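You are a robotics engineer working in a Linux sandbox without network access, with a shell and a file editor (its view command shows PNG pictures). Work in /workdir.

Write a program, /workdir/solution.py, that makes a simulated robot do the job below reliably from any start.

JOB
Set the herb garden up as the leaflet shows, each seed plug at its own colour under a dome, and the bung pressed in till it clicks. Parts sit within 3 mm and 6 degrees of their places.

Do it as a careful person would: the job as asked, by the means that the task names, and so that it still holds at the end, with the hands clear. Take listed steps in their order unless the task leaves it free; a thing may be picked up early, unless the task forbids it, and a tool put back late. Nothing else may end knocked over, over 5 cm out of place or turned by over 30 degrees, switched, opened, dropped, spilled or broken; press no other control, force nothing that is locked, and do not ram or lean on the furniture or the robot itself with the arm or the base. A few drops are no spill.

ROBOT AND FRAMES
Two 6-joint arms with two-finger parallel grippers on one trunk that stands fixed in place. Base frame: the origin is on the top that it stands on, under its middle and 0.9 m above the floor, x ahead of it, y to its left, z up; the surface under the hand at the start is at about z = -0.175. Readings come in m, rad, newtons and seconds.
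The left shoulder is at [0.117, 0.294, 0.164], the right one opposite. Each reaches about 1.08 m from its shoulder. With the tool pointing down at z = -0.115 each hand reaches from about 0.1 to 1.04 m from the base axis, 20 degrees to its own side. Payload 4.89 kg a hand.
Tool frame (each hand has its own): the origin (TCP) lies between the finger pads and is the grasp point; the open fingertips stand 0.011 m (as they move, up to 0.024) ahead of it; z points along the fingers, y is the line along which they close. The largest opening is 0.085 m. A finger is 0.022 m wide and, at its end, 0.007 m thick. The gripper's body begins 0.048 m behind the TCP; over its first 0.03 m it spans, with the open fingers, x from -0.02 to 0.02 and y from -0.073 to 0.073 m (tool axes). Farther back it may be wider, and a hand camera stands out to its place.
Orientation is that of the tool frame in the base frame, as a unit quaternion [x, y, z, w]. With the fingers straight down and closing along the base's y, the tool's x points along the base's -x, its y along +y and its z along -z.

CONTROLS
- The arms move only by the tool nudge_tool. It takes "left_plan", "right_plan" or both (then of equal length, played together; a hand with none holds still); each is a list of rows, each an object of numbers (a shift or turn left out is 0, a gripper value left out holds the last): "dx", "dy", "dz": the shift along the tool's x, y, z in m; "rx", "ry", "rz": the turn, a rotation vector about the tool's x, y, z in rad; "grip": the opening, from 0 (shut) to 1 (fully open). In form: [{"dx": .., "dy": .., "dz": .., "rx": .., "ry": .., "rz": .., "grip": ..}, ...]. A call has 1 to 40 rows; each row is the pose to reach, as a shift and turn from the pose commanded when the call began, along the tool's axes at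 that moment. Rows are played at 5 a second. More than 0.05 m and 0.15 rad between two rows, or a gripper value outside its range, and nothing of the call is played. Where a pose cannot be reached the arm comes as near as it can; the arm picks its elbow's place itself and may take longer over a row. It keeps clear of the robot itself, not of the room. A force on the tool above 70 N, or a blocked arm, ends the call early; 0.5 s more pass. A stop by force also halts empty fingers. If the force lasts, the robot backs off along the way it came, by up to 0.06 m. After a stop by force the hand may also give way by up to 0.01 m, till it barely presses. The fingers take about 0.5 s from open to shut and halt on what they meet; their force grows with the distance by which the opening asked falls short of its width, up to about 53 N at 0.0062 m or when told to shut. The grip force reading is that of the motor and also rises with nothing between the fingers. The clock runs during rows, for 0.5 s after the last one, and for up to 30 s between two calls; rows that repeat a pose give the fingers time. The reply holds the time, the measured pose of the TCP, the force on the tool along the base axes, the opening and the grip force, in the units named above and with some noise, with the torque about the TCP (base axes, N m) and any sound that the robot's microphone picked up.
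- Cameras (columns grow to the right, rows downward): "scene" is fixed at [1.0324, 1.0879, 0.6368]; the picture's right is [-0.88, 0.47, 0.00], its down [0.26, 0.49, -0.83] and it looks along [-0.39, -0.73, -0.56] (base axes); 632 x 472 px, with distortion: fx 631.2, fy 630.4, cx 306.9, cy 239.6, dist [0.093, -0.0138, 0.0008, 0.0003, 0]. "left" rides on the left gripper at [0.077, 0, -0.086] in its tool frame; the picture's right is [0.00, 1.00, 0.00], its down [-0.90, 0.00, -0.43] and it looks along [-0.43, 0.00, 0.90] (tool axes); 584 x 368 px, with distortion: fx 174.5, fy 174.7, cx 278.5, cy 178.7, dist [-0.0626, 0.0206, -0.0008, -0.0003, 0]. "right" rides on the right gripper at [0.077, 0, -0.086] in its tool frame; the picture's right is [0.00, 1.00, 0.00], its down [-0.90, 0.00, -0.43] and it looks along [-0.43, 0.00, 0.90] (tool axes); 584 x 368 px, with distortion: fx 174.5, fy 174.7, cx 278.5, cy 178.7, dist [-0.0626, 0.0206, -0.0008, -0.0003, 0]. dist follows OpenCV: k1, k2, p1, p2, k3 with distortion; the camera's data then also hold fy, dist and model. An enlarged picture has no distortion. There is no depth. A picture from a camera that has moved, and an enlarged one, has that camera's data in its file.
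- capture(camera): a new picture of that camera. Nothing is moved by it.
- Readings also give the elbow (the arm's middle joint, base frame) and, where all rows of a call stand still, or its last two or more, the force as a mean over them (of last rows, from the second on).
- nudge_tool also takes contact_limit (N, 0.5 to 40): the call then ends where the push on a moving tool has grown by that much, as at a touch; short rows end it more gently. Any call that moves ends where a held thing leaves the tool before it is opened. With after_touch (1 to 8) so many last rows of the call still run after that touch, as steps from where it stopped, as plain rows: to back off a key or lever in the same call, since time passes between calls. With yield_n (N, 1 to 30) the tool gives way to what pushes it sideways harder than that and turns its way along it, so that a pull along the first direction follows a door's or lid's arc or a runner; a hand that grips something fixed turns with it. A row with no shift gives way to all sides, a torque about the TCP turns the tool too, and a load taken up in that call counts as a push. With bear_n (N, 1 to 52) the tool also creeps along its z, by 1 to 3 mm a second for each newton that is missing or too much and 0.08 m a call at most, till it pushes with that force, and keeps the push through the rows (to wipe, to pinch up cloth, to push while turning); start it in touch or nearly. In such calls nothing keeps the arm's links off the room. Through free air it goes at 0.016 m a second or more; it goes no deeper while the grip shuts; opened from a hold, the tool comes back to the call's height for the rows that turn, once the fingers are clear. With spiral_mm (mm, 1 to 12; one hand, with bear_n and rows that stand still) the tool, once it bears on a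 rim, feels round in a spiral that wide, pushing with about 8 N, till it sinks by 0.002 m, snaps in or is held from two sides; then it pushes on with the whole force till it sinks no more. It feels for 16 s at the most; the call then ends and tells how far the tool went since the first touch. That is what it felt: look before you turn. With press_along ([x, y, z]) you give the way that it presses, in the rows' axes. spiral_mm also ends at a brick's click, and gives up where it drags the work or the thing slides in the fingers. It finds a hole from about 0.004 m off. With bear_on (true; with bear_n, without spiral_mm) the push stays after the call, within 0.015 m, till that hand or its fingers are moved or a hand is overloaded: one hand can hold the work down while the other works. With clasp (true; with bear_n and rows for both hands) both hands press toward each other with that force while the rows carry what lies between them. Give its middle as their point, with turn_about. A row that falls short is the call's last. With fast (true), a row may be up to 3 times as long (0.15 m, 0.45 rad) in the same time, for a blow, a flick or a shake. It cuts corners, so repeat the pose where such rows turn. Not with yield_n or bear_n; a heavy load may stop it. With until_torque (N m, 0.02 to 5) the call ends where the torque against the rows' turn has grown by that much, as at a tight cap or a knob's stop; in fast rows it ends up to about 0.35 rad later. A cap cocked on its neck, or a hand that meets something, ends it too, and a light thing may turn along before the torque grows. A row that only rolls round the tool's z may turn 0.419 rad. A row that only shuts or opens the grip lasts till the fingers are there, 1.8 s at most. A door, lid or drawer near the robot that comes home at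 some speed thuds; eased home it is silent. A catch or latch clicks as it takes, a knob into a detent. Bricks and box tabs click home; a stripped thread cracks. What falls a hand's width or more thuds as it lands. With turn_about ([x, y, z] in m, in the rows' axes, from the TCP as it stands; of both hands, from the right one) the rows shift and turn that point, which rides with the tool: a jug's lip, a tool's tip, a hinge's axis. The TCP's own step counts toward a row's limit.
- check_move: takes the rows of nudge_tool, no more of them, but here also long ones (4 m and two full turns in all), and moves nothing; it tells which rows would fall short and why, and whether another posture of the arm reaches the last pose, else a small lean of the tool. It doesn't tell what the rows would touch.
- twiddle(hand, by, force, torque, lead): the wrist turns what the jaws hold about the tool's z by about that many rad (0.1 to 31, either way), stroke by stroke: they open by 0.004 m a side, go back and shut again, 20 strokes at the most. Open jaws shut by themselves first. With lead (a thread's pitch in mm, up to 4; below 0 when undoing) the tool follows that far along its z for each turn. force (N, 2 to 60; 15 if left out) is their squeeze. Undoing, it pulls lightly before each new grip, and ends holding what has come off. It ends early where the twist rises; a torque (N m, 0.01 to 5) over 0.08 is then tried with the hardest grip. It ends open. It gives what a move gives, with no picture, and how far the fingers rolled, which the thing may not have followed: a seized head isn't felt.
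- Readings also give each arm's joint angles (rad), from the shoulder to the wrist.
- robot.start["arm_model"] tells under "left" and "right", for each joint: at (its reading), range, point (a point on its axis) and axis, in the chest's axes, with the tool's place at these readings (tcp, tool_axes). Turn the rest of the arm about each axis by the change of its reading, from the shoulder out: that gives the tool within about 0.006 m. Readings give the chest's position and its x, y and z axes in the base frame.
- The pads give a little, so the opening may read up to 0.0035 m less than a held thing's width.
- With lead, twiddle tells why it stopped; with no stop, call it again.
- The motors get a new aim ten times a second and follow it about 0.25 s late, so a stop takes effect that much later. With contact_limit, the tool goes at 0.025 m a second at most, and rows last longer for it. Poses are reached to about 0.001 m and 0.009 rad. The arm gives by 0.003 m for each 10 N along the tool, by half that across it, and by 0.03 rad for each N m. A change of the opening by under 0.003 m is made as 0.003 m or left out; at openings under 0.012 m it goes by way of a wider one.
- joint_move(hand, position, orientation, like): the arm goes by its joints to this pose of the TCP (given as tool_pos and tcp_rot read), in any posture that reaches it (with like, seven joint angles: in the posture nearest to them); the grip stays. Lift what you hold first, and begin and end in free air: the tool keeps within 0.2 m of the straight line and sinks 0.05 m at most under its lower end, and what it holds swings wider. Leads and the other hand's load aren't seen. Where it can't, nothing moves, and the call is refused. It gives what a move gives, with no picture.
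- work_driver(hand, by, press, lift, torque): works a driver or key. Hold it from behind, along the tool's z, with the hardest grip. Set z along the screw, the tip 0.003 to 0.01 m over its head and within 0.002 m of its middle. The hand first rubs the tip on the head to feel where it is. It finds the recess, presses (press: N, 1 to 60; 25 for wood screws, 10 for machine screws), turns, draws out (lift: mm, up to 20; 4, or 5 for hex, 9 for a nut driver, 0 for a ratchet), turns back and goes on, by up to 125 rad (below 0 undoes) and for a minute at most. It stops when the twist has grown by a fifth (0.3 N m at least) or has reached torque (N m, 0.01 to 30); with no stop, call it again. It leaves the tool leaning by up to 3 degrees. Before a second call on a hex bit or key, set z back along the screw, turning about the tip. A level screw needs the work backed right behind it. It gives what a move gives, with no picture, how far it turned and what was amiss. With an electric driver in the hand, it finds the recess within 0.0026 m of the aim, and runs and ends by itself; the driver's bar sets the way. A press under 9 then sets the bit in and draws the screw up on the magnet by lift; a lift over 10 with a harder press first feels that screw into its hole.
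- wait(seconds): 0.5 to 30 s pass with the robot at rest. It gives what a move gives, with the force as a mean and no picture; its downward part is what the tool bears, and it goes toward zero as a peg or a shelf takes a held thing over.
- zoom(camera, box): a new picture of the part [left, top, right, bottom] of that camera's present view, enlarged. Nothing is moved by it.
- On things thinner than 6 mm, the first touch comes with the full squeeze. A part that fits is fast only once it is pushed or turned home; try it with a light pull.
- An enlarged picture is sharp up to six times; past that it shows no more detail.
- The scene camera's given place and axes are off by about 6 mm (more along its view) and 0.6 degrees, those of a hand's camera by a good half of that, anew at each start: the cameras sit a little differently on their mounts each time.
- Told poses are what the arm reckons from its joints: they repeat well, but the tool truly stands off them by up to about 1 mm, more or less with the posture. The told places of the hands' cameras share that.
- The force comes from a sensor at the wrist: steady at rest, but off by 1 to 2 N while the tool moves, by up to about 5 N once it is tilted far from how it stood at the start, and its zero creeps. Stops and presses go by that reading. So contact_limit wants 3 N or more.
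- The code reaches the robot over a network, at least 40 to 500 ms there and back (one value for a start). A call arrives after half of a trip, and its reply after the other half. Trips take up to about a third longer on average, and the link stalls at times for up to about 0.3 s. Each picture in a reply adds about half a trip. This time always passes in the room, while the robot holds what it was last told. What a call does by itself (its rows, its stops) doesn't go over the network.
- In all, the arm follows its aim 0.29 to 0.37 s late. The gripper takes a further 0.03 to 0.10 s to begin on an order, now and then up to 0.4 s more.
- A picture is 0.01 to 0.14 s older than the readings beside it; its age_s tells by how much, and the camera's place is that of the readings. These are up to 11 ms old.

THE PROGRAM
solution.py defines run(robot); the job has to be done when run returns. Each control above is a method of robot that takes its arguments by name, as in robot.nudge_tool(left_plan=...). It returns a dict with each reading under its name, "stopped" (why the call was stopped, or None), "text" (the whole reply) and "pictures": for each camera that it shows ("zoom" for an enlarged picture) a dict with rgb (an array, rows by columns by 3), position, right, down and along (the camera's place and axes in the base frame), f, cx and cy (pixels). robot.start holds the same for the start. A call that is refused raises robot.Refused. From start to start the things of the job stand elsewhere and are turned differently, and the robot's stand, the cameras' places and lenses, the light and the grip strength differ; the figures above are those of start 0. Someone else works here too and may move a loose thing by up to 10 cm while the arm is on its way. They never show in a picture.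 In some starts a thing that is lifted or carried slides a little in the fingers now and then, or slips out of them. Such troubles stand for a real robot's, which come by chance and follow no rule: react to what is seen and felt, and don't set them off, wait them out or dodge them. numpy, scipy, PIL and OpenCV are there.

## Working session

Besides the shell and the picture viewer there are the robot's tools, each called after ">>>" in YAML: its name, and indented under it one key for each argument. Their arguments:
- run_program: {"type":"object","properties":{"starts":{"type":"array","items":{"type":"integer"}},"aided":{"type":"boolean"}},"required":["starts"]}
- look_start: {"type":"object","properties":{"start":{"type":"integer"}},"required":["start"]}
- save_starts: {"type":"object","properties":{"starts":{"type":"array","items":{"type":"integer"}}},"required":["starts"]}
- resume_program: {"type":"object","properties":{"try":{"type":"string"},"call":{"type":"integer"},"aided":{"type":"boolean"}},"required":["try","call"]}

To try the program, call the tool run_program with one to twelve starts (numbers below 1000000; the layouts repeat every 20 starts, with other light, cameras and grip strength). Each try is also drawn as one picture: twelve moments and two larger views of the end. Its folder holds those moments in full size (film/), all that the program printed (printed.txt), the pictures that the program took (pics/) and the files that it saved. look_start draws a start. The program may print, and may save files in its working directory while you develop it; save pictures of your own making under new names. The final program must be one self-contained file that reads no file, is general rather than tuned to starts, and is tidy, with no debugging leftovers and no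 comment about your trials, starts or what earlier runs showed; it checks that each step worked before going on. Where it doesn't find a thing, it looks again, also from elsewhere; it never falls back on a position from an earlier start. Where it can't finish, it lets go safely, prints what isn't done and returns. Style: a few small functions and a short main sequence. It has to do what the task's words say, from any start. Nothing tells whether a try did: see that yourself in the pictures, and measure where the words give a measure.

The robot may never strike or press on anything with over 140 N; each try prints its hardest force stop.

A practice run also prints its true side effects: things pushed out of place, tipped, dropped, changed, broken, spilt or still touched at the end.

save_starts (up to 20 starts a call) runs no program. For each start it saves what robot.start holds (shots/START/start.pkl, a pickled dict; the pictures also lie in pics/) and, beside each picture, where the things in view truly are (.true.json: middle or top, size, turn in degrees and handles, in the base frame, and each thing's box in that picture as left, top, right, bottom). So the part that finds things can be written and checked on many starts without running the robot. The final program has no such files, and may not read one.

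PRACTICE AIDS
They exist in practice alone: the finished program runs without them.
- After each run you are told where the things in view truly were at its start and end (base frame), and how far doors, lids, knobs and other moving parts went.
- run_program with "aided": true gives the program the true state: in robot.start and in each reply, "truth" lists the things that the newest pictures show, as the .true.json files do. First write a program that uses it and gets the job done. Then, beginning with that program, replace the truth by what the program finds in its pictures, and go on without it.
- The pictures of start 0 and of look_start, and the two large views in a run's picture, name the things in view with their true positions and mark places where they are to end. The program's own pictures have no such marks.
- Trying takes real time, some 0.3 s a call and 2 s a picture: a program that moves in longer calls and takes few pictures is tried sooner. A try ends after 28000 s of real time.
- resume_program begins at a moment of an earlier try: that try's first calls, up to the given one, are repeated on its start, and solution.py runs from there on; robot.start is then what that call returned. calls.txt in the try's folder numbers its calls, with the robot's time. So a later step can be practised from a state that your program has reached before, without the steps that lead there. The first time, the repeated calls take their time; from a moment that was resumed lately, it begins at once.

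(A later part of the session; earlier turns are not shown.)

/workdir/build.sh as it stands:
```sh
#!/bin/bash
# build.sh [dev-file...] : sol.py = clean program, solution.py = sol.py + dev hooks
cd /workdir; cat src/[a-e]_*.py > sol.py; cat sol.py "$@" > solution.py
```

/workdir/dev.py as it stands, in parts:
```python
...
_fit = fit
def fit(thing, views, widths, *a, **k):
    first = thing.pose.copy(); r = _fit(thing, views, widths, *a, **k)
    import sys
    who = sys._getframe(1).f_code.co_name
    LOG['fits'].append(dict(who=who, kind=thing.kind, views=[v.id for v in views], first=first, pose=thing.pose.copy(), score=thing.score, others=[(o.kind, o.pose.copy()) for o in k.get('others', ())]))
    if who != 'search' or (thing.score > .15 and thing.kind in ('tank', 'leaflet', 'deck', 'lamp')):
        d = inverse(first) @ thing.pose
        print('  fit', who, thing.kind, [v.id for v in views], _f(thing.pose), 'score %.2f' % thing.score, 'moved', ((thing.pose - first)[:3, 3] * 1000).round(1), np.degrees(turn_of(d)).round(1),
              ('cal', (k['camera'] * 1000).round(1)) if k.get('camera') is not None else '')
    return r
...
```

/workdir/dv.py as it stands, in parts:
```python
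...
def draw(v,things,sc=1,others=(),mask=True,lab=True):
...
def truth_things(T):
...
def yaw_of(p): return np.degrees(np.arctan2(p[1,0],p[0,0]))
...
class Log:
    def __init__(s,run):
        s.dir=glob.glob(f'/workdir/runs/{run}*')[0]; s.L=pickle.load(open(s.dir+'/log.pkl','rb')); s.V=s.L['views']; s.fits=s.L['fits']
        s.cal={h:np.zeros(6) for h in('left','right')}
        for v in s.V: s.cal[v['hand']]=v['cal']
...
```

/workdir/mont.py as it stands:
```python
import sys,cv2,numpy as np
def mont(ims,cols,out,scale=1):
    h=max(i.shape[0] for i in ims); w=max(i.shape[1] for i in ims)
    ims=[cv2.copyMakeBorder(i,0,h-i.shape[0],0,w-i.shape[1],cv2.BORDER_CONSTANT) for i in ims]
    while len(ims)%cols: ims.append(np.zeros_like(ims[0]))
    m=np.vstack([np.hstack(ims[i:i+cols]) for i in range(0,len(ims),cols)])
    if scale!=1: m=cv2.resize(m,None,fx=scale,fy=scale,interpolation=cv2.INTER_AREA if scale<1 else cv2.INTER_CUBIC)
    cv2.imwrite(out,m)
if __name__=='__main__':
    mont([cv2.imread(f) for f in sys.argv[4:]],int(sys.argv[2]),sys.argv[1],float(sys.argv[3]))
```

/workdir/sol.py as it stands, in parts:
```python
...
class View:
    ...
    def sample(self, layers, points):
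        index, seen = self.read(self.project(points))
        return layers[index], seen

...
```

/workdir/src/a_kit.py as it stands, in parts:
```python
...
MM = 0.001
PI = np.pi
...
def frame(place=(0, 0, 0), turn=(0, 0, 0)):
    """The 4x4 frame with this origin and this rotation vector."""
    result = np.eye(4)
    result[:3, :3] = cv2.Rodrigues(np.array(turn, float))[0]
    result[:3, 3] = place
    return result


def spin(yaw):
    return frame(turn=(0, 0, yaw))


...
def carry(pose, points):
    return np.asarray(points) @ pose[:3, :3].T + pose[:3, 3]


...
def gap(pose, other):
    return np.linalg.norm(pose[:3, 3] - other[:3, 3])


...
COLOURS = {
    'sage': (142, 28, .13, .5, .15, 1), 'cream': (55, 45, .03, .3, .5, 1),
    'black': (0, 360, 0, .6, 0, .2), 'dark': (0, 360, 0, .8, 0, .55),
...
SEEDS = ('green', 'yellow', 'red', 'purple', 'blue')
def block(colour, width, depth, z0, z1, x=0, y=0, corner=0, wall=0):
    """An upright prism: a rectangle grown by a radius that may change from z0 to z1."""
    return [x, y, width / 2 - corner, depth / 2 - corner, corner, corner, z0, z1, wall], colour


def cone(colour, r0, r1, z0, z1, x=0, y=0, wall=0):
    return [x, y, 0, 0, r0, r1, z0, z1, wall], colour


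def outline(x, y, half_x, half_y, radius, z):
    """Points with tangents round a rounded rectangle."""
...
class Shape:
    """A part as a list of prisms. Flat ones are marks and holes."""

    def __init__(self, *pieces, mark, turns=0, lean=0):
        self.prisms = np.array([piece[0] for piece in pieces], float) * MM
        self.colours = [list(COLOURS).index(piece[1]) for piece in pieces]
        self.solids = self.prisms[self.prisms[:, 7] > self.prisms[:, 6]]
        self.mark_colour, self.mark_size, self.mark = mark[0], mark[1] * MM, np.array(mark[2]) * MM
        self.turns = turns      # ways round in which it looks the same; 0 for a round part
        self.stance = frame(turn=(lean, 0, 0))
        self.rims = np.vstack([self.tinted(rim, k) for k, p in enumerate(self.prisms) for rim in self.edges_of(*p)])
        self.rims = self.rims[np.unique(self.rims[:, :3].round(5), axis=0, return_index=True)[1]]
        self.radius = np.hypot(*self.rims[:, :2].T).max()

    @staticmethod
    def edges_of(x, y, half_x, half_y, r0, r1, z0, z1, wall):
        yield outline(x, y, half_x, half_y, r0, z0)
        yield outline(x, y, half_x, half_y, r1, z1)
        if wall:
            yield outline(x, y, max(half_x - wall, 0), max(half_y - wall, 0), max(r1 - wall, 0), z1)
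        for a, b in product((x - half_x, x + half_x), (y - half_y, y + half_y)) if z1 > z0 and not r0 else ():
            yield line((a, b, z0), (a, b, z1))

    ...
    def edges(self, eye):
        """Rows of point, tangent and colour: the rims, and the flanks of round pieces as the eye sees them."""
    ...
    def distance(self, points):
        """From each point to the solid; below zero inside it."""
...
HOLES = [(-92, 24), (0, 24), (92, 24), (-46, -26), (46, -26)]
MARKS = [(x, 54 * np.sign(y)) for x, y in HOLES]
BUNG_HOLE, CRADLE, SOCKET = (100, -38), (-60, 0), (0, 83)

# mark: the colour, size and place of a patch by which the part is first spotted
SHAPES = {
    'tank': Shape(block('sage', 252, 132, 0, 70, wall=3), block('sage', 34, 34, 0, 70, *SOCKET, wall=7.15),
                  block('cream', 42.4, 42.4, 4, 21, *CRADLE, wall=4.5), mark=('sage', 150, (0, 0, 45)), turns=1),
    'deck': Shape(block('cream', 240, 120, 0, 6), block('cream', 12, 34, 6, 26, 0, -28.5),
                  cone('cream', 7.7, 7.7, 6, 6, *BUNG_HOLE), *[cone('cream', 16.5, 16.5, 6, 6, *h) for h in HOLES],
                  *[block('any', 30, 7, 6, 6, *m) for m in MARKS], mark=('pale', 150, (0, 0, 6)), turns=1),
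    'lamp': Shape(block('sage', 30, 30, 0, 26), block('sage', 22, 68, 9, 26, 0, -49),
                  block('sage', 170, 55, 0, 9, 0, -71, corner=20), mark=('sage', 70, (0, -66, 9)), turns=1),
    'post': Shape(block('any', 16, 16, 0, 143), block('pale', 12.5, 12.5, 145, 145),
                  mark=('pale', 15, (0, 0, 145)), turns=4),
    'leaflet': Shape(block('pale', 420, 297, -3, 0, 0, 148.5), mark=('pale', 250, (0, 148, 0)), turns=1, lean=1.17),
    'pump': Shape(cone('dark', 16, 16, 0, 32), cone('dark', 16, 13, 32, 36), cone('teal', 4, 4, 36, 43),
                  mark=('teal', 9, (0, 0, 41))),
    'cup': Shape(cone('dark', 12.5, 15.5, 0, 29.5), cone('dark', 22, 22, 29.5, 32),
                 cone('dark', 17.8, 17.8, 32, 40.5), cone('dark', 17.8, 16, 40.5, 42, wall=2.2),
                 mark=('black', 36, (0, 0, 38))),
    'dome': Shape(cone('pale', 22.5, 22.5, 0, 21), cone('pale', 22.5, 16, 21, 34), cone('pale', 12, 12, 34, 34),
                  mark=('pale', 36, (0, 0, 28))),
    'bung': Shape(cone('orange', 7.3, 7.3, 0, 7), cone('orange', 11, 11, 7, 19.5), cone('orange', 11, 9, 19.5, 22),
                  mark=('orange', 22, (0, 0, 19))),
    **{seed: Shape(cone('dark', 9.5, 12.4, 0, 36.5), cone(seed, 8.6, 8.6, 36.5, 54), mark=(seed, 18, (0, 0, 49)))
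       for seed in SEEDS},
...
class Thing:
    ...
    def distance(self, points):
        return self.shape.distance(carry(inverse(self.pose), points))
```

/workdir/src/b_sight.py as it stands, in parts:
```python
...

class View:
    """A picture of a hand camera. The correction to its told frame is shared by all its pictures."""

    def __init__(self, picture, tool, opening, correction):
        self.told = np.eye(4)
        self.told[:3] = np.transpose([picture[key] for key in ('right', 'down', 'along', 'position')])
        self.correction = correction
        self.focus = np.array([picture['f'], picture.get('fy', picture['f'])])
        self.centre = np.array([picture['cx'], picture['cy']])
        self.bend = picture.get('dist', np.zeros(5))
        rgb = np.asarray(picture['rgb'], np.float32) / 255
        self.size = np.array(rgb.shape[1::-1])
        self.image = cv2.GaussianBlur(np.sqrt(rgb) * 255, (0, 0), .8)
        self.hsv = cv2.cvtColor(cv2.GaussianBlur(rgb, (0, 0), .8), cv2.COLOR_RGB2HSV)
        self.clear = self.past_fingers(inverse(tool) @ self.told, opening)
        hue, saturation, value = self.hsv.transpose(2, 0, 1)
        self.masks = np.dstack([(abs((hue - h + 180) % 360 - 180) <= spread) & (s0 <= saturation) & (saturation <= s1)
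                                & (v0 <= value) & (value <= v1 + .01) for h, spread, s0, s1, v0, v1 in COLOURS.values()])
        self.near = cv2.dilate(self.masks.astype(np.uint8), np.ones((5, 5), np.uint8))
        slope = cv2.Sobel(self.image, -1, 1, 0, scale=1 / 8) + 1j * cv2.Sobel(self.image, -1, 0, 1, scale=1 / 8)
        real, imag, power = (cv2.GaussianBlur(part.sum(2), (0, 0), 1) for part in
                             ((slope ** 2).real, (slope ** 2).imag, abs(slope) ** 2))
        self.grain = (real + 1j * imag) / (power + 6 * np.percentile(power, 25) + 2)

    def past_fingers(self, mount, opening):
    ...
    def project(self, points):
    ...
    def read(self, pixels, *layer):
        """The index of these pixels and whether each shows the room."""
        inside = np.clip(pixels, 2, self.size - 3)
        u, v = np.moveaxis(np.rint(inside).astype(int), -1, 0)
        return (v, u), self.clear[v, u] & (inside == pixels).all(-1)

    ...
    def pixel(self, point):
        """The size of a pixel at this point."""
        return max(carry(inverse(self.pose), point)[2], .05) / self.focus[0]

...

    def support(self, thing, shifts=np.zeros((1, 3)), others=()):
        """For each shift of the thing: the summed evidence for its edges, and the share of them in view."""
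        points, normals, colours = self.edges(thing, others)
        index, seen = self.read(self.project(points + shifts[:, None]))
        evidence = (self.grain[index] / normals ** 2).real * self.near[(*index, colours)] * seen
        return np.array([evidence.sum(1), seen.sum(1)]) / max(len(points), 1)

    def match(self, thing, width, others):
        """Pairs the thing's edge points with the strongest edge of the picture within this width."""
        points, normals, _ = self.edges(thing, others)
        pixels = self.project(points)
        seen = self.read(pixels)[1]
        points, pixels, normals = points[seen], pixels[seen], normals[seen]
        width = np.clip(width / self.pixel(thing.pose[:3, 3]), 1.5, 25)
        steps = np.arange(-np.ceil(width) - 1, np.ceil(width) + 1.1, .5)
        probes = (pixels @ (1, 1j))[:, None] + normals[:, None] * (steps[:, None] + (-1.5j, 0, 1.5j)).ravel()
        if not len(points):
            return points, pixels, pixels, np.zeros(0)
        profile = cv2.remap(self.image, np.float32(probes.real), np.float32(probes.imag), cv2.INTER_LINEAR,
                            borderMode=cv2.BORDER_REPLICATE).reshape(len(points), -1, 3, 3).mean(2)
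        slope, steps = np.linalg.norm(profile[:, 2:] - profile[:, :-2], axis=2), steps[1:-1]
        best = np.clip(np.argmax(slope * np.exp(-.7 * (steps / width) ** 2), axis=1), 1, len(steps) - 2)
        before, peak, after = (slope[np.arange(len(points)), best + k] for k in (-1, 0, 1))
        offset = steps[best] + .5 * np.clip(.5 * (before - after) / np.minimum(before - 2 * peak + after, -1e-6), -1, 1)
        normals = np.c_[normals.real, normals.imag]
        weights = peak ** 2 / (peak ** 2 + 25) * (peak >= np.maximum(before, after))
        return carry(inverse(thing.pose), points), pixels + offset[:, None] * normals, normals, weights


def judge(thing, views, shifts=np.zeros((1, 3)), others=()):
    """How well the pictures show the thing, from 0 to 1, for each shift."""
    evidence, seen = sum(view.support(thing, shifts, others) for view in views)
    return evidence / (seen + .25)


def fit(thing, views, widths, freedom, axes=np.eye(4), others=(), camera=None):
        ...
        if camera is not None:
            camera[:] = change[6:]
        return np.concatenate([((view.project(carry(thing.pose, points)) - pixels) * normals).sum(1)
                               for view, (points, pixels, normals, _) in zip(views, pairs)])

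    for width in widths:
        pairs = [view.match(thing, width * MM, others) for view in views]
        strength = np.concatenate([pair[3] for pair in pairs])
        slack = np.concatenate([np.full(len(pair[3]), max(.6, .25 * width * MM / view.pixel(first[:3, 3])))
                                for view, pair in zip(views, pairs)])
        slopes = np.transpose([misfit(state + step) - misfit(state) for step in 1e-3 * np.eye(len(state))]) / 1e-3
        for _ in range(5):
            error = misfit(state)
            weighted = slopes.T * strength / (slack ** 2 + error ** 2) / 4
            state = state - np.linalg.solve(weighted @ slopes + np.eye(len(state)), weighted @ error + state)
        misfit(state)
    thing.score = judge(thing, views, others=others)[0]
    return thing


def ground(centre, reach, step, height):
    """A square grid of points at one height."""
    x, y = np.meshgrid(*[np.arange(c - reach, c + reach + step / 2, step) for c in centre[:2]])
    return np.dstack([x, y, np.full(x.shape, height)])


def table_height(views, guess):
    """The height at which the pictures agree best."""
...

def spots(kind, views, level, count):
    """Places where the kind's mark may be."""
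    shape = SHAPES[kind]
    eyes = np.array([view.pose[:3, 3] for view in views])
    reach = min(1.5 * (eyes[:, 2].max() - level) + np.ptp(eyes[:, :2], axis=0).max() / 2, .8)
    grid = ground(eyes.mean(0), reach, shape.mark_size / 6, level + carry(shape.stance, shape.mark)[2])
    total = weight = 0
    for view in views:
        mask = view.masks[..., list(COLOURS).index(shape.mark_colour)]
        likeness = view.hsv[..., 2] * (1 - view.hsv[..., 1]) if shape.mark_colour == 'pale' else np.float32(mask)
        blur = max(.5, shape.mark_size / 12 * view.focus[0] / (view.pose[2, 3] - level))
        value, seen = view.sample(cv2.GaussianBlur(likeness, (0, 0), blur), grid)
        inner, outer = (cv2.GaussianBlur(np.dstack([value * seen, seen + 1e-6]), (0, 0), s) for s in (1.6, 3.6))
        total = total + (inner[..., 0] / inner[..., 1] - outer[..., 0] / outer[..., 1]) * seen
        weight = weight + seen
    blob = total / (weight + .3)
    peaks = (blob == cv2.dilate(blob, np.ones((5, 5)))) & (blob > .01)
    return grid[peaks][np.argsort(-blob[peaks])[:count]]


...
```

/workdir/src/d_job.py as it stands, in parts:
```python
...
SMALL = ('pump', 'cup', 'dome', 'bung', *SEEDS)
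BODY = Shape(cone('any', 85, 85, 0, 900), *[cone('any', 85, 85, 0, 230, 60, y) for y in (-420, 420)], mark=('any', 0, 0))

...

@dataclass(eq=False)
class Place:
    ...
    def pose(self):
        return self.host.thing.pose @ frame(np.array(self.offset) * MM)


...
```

View /workdir/v/a.png

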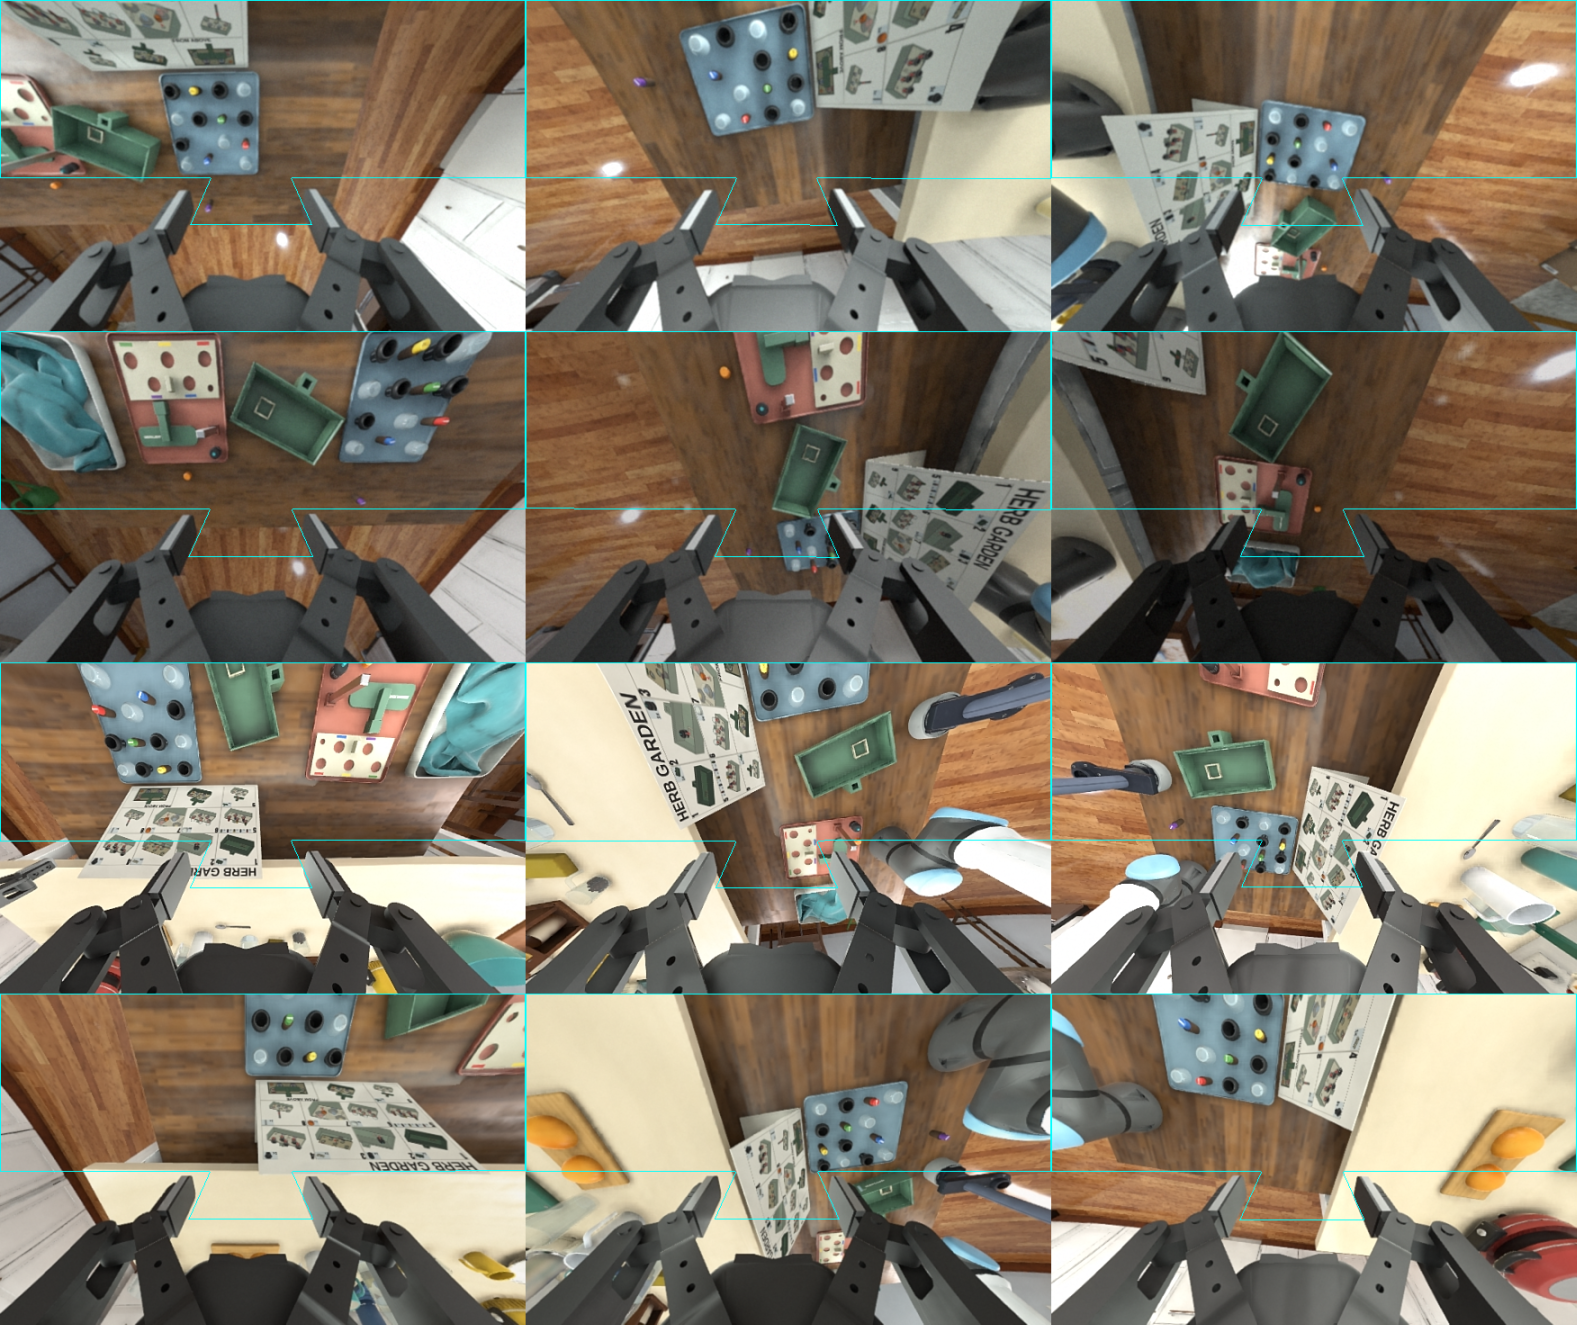

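```bash
cd /workdir && python3 - <<'EOF'
import re
s=open('src/a_kit.py').read()
s=s.replace('''    def __init__(self, *pieces, mark, turns=0, lean=0):''','''    def __init__(self, *pieces, turns=0, lean=0):''')
s=s.replace('''        self.mark_colour, self.mark_size, self.mark = mark[0], mark[1] * MM, np.array(mark[2]) * MM
''','')
s=s.replace('''        if wall:
            yield outline(x, y, max(half_x - wall, 0), max(half_y - wall, 0), max(r1 - wall, 0), z1)
''','')
s=s.replace("z0, z1, wall):\n        yield","z0, z1, _):\n        yield")
a=s.index('# mark: the colour'); b=s.index('@dataclass')
s=s[:a]+'''SHAPES = {
    'tank': Shape(block('sage', 252, 132, 0, 70, wall=3), block('sage', 34, 34, 0, 70, *SOCKET, wall=7.15),
                  block('sage', 19.7, 19.7, 70, 70, *SOCKET), block('cream', 42.4, 42.4, 4, 21, *CRADLE, wall=4.5),
                  block('cream', 33.4, 33.4, 21, 21, *CRADLE), turns=1),
    'deck': Shape(block('cream', 240, 120, 0, 6), block('cream', 12, 34, 6, 26, 0, -28.5),
                  cone('cream', 7.7, 7.7, 6, 6, *BUNG_HOLE), *[cone('cream', 16.5, 16.5, 6, 6, *h) for h in HOLES],
                  *[block('cream', 30, 7, 6, 6, *m) for m in MARKS], turns=1),
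    'lamp': Shape(block('sage', 30, 30, 0, 26), block('sage', 22, 68, 9, 26, 0, -49),
                  block('sage', 170, 55, 0, 9, 0, -71, corner=20), turns=1),
    'post': Shape(block('any', 16, 16, 0, 143), block('pale', 12.5, 12.5, 145, 145), turns=4),
    'leaflet': Shape(block('pale', 420, 297, -1, 0, 0, 148.5), turns=1, lean=1.17),
    'pump': Shape(cone('dark', 16, 16, 0, 32), cone('dark', 16, 13, 32, 36), cone('teal', 4, 4, 36, 43)),
    'cup': Shape(cone('dark', 12.5, 15.5, 0, 29.5), cone('dark', 22, 22, 29.5, 32), cone('dark', 17.8, 17.8, 32, 40.5),
                 cone('dark', 17.8, 16, 40.5, 42), cone('black', 13.8, 13.8, 42, 42)),
    'dome': Shape(cone('pale', 22.5, 22.5, 0, 21), cone('pale', 22.5, 16, 21, 34), cone('pale', 12, 12, 34, 34)),
    'bung': Shape(cone('orange', 7.3, 7.3, 0, 7), cone('orange', 11, 11, 7, 19.5), cone('orange', 11, 9, 19.5, 22)),
    **{seed: Shape(cone('dark', 9.5, 12.4, 0, 36.5), cone(seed, 8.6, 8.6, 36.5, 54)) for seed in SEEDS},
}


'''+s[b:]
s=s.replace("'cream': (55, 45, .03, .3, .5, 1)","'cream': (70, 60, 0, .3, .45, 1)")
open('src/a_kit.py','w').write(s)

s=open('src/b_sight.py').read()
s=s.replace('''        slope = cv2.Sobel(self.image, -1, 1, 0, scale=1 / 8) + 1j * cv2.Sobel(self.image, -1, 0, 1, scale=1 / 8)
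        real, imag, power = (cv2.GaussianBlur(part.sum(2), (0, 0), 1) for part in
                             ((slope ** 2).real, (slope ** 2).imag, abs(slope) ** 2))
        self.grain = (real + 1j * imag) / (power + 6 * np.percentile(power, 25) + 2)
''','''        self.grain = grain(self.image, 4)
''')
s=s.replace('''class View:''','''def grain(image, floor):
    """Per pixel, the doubled direction of the edge's normal as a complex number; its size is near 1 on a clear edge."""
    x, y = cv2.Sobel(image, -1, 1, 0, scale=1 / 8), cv2.Sobel(image, -1, 0, 1, scale=1 / 8)
    xx, yy, xy = (cv2.GaussianBlur(cv2.transform(a * b, np.ones((1, 3))), (0, 0), .9) for a, b in ((x, x), (y, y), (x, y)))
    return (xx - yy + 2j * xy) / (xx + yy + floor)


class View:''')
a=s.index('    def support(self'); b=s.index('        steps = np.arange(-np.ceil(width)')
s=s[:a]+'''    def evidence(self, pixels, normals, colours):
        """How clearly each pixel shows an edge of that direction and colour, and whether it is in view."""
        index, seen = self.read(pixels)
        return (self.grain[index] / normals ** 2).real * self.near[(*index, colours)] * seen, seen

    def match(self, thing, width, others):
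        """Shifts the thing's edges as a whole onto the picture's, then pairs each point with an edge near it."""
        points, normals, colours = self.edges(thing, others)
        pixels = self.project(points)
        width = np.clip(width / self.pixel(thing.pose[:3, 3]), 1.5, 60)
        if width > 3:
            shifts = ground((0, 0), width, max(1, width / 20), 0)[..., :2].reshape(-1, 1, 2)
            scores = self.evidence(pixels + shifts, normals, colours)[0].sum(1)
            pixels = pixels + shifts[np.argmax(scores * (1 - .1 * (shifts[:, 0] ** 2).sum(1) / width ** 2))]
            width = max(3, width / 3)
        seen = self.read(pixels)[1]
        points, pixels, normals = points[seen], pixels[seen], normals[seen]
'''+s[b:]
a=s.index('def judge('); b=s.index('def fit(')
s=s[:a]+'''def judge(thing, views, others=()):
    """How well the pictures show the thing, from 0 to 1."""
    total = np.zeros(2)
    for view in views:
        points, normals, colours = view.edges(thing, others)
        total += np.sum(view.evidence(view.project(points), normals, colours), axis=1) / max(len(points), 1)
    return total[0] / (total[1] + .15 * len(views))


'''+s[b:]
s=s.replace("judge(thing, views, others=others)[0]","judge(thing, views, others)")
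s=s.replace("max(.6, .25 * width * MM","max(.6, .15 * width * MM")
a=s.index('def spots(')
s=s[:a]+'''def edge_map(views, grid, colour):
    """The grain of the level plane through the grid, beside one colour, as a mean over the pictures."""
    total, count = 0, .3 * np.sqrt(len(views))
    for view in views:
        pixels = np.float32(view.project(grid))
        seen = view.read(pixels)[1]
        if seen.any():
            stretch = np.median(np.linalg.norm(np.gradient(pixels, axis=0), axis=2)[seen])
            image = cv2.GaussianBlur(view.image, (0, 0), stretch / 2)
            near = cv2.blur(np.float32(view.near[..., colour]), (int(2 * stretch) | 1,) * 2)
            total = total + grain(cv2.remap(image, pixels, None, cv2.INTER_LINEAR, borderMode=cv2.BORDER_REPLICATE), 12) \\
                * (cv2.remap(near, pixels, None, cv2.INTER_NEAREST) > .1) * seen
            count = count + seen
    return np.complex64(total / count * np.ones(grid.shape[:2]))


STANDING = np.array([20 * MM, 20 * MM, 4 * MM, 0, 0, .2])


def find(kind, views, level, count, centre=(.45, 0), reach=.8):
    """Candidates for things of one kind that stand on the level, the likeliest first."""
    shape = SHAPES[kind]
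    step = max(shape.radius / 24, 2 * MM)
    model = Thing(kind, shape.stance)
    points, tangents = model.points(), shape.rims[:, 3:6] @ shape.stance[:3, :3].T
    heights = np.round(points[:, 2] / (2 * step)) * 2 * step
    usable = (abs(tangents[:, 2]) < .1) & (model.distance(points + (0, 0, 1.5 * MM)) > 0) & (heights > 0)
    yaws = np.arange(0, 2 * PI / shape.turns, 1.3 * step / shape.radius) if shape.turns else [0]
    grid, half = ground(centre, reach, step, level), int(shape.radius / step) + 2
    scores = np.zeros((len(yaws), *grid.shape[:2]), np.float32)
    for height, colour in set(zip(heights[usable], shape.rims[usable, 6])):
        group = usable & (heights == height) & (shape.rims[:, 6] == colour)
        field = edge_map(views, grid + (0, 0, points[group, 2].mean()), int(colour))
        for score, yaw in zip(scores, yaws):
            cells = np.rint(carry(spin(yaw), points[group]) / step).astype(int) + half
            kernel = np.zeros((2 * half + 1,) * 2, np.complex64)
            np.add.at(kernel, (cells[:, 1], cells[:, 0]), -(tangents[group, :2] @ (1, 1j) * np.exp(1j * yaw)) ** 2)
            for part in (np.real, np.imag):
                score += cv2.filter2D(part(field).copy(), -1, part(kernel).copy(), borderType=cv2.BORDER_CONSTANT)
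    best, found = scores.max(0) / usable.sum(), []
    peaks = np.argwhere((best == cv2.dilate(best, np.ones((9, 9)))) & (best > .1))
    for row, column in peaks[np.argsort(-best[tuple(peaks.T)])[:count]]:
        thing = Thing(kind, frame(grid[row, column], (0, 0, yaws[scores[:, row, column].argmax()])) @ shape.stance)
        found.append(fit(thing, views, np.array([1.5, 1, .5, .3]) * step / MM, STANDING * (1, 1, 1, 0, 0, shape.turns > 0)))
    return sorted(found, key=lambda thing: -thing.score)

'''
open('src/b_sight.py','w').write(s)
s=open('src/d_job.py').read()
s=s.replace(", mark=('any', 0, 0))",")")
open('src/d_job.py','w').write(s)
EOF
./build.sh dev.py; cat > t1.py <<'EOF'
from dv import *
import sys
for r in sys.argv[2:]:
    L=Log(r); vs=[L.view(i,None if sys.argv[1]=='raw' else 'last') for i in range(6)]; n=int(r.split('start')[1])%20
    TT=truth_things(json.load(open(f'shots/{n}/pics/000_scene.true.json'))['things']); z=TT[0].pose[2,3]; t1=time.time()
    lv=table_height(vs,z+.03); print(r,'table',round(lv,3),z,round(time.time()-t1,2))
    al=[]
    for k in (('leaflet','tank') if sys.argv[1]=='raw' else SHAPES):
        t0=time.time(); F=find(k,vs,lv-.003 if sys.argv[1]=='raw' else z+.002,8 if k in('cup','dome','post') else 3)
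        def err(f):
            c=[t for t in TT if t.kind==k]
            if not c: return '(%.0f %.0f %.0f)'%(*f.pose[:2,3]*1000,yaw_of(f.pose))
            e=min(gap(t.pose,f.pose) for t in c); return '*%.0f'%(e*1000) if e<.02 else ''
        print('  ',k,round(time.time()-t0,1),'s',' '.join('%.2f%s'%(f.score,err(f)) for f in F)); al+=F[:5 if k in('cup','dome') else 1]
    mont([draw(v,al,1.3) for v in vs],2,f'v/a{n}.png')
EOF
python3 t1.py raw 007_start0 007_start11 007_start17; python3 t1.py cal 007_start0
```

```text
007_start0 table -0.17 -0.175 3.84
   leaflet 0.4 s 0.12(152 511 -97) 0.10(362 467 76) 0.09(431 6 95)
   tank 2.7 s 0.44*7 0.20 0.17
007_start11 table 0.005 0.0 3.64
   leaflet 0.4 s 0.23(755 64 92) 0.19(509 97 -87) 0.13(503 -38 -91)
   tank 2.7 s 0.28*8 0.17 0.14
007_start17 table -0.165 -0.175 3.91
   leaflet 0.4 s 0.20(90 437 -86) 0.08(158 97 -89) 0.05(402 95 97)
   tank 2.8 s 0.27*9 0.10 0.10
007_start0 table -0.17 -0.175 3.89
   tank 2.8 s 0.44*7 0.20 0.17
   deck 2.9 s 0.44*4 0.32 0.29
   lamp 2.9 s 0.21(521 -293 89) 0.20(610 4 -116) 0.09(482 30 65)
   post 1.8 s 0.35(574 -154 -2) 0.18(197 432 28) 0.18(27 170 81) 0.14(868 172 24) 0.08(198 369 67) 0.08(184 404 45) 0.07(872 -242 13) 0.05(451 -263 24)
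   leaflet 0.4 s 0.12(152 511 -97) 0.10(362 467 76) 0.09(431 6 95)
   pump 1.8 s 0.42*4 0.39 0.38
   cup 2.8 s 0.56*6 0.55*4 0.54*4 0.53*6 0.51*7 0.37 0.35 0.31
   dome 1.5 s 0.45*7 0.42*8 0.42*6 0.40 0.40 0.39 0.35 0.30
   bung 1.7 s 0.41(710 -253 0) 0.11(1057 312 0) 0.08(1050 293 0)
   green 1.3 s 0.24 0.22 0.21
   yellow 1.3 s 0.35*8 0.24 0.21
   red 1.3 s 0.24(399 384 0) 0.22(551 253 0) 0.21(706 -247 0)
   purple 1.3 s 0.24 0.22 0.21
   blue 1.2 s 0.24 0.22 0.21
```

```bash
cd /workdir && python3 - <<'EOF'
s=open('dv.py').read()
s+='''
def recal(L,TT):
    """calibrate offline from views 6..13 with the tank started at its true pose"""
    for idx in ((6,7,8,9),(10,11,12,13)):
        h=L.V[idx[0]]['hand']; c=np.zeros(6); vs=[L.view(i,c) for i in idx]; t=Thing('tank',TT[0].pose.copy())
        fit(t,vs,(8,5,3,2,1.5,1),STANDING*(1,1,.3,1,1,1),camera=c); L.cal[h]=c; print(h,(c*1000).round(1),round(t.score,2),((t.pose-TT[0].pose)[:3,3]*1000).round(1))
def truth0(r):
    n=int(r.split('start')[1])%20
    return truth_things(json.load(open(f'/workdir/shots/{n}/pics/000_scene.true.json'))['things'])
'''
open('dv.py','w').write(s)
EOF
cat > t2.py <<'EOF'
from dv import *
import sol
from scipy.optimize import least_squares
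ims=[]
for r,init in (('007_start0',(.352,.258,1.6)),('007_start11',(.509,-.1,-1.57)),('007_start17',(.35,.35,1.57))):
    L=Log(r); TT=truth0(r); recal(L,TT); vs=[L.view(i) for i in range(6)]; z=TT[0].pose[2,3]
    # ortho at table level
    g=ground((.45,.1),.5,.0015,z); tot=0;cnt=1e-6
    for v in vs:
        c,s=v.sample(v.rgb.astype(np.float32),g); tot=tot+c*s[...,None]; cnt=cnt+s[...,None]
    ims.append((tot/cnt)[::-1,:,::-1].astype(np.uint8).copy())
    pickle.dump(L.cal,open(f'v/cal_{r}.pkl','wb'))
mont(ims,3,'v/a.png',.8)
L=Log('007_start0'); mont([draw(L.view(i),[]) for i in (1,2,4)]+[draw(Log('007_start11').view(i),[]) for i in (0,1,2)],2,'v/b.png',1.3)
EOF
python3 t2.py
```

```text
left [ 1.6 -1.   2.4 -0.9 10.7  1.6] 0.68 [-0.1 -0.2  0.1]
right [-0.5  2.7 -2.7  0.7  6.7 -0.7] 0.65 [ 0.4 -0.4  0.4]
left [ 3.1  0.1  4.1 -2.8  7.6  5.8] 0.65 [ 0.4 -1.2  0.1]
right [ 0.5  4.1 -0.4  0.1  0.2  0.7] 0.62 [0.9 0.2 0.2]
left [ 1.5  4.7  2.7  1.4 -0.9 -2. ] 0.63 [-0.5  0.2 -0.4]
right [-2.2 -3.6 -2.8  3.3 -1.5 -0.9] 0.34 [-0.8  1.1  0.1]
```

View /workdir/v/b.png

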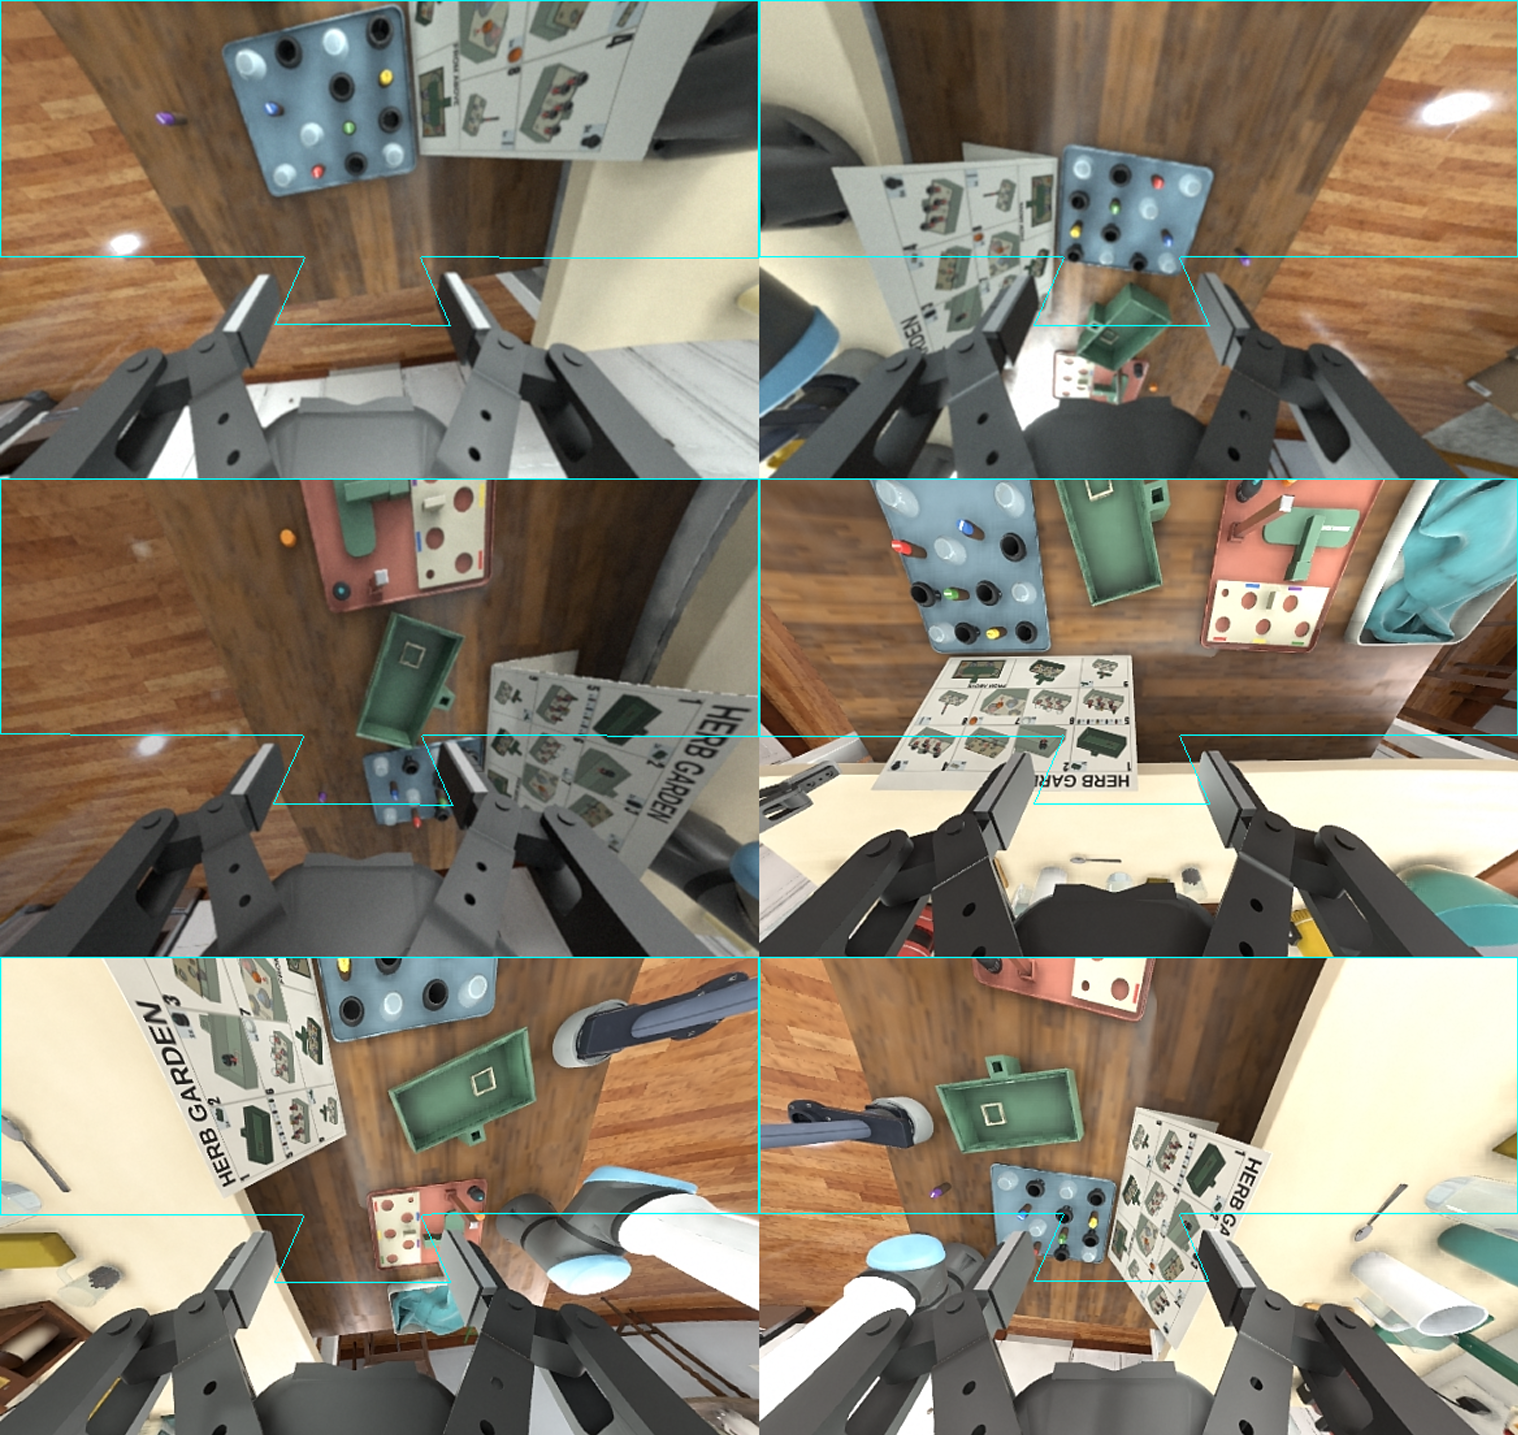

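```bash
cd /workdir && cat > t2.py <<'EOF'
from dv import *
from scipy.optimize import least_squares
def tri(r,obs):
    L=Log(r); L.cal=pickle.load(open(f'v/cal_{r}.pkl','rb')); O=[(L.view(i),(np.array(u)-o)/1.3) for i,u,o in obs]
    s=least_squares(lambda P:np.concatenate([v.project(P)-u for v,u in O]),[.4,0.1,-.1 if '0' == r[-1] else .1]); print((s.x*1000).round(),s.fun.round(1)); return s.x
a=tri('007_start0',[(1,(418,154),(0,0)),(2,(1058,157),(759,0))]); b=tri('007_start0',[(1,(643,159),(0,0)),(2,(832,167),(759,0))])
print(np.linalg.norm(a-b),np.degrees(np.arcsin((b-a)[2]/np.linalg.norm(a-b))))
a=tri('007_start11',[(0,(1131,655),(759,479)),(1,(345,1134),(0,958)),(2,(1136,1107),(759,958))]); b=tri('007_start11',[(0,(1138,789),(759,479)),(1,(224,1196),(0,958)),(2,(1272,1153),(759,958))])
c=tri('007_start11',[(0,(872,789),(759,479)),(2,(1178,1348),(759,958))])
print(np.linalg.norm(a-b),np.degrees(np.arcsin((b-a)[2]/np.linalg.norm(a-b))),np.linalg.norm(c-b))
L=Log('007_start17'); c=np.zeros(6); vs=[L.view(i,c) for i in (10,11,12,13)]; TT=truth0('007_start17'); t=Thing('tank',TT[0].pose.copy())
fit(t,vs,(8,5,3,2,1.5,1),STANDING*(1,1,.3,1,1,1),camera=c); mont([draw(v,[t]) for v in vs],2,'v/a.png',1.2)
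EOF
python3 t2.py
```

```text
[ 349.  459. -180.] [ 0.3 -0.   0.3  0. ]
[196. 456.  88.] [-1.3 -0.5 -1.3  0.5]
0.30880426865820126 60.19537217118261
[507. 111. -19.] [-0.1  0.   0.5 -0.   0.4  0. ]
[661. 111. 255.] [-0.6 -0.1 -0.5  0.5 -0.5 -0.5]
[ 681. -356.  235.] [ 0.5 -1.   0.6  1.3]
0.3144854518110143 60.63227504352703 0.4673898481241195
```

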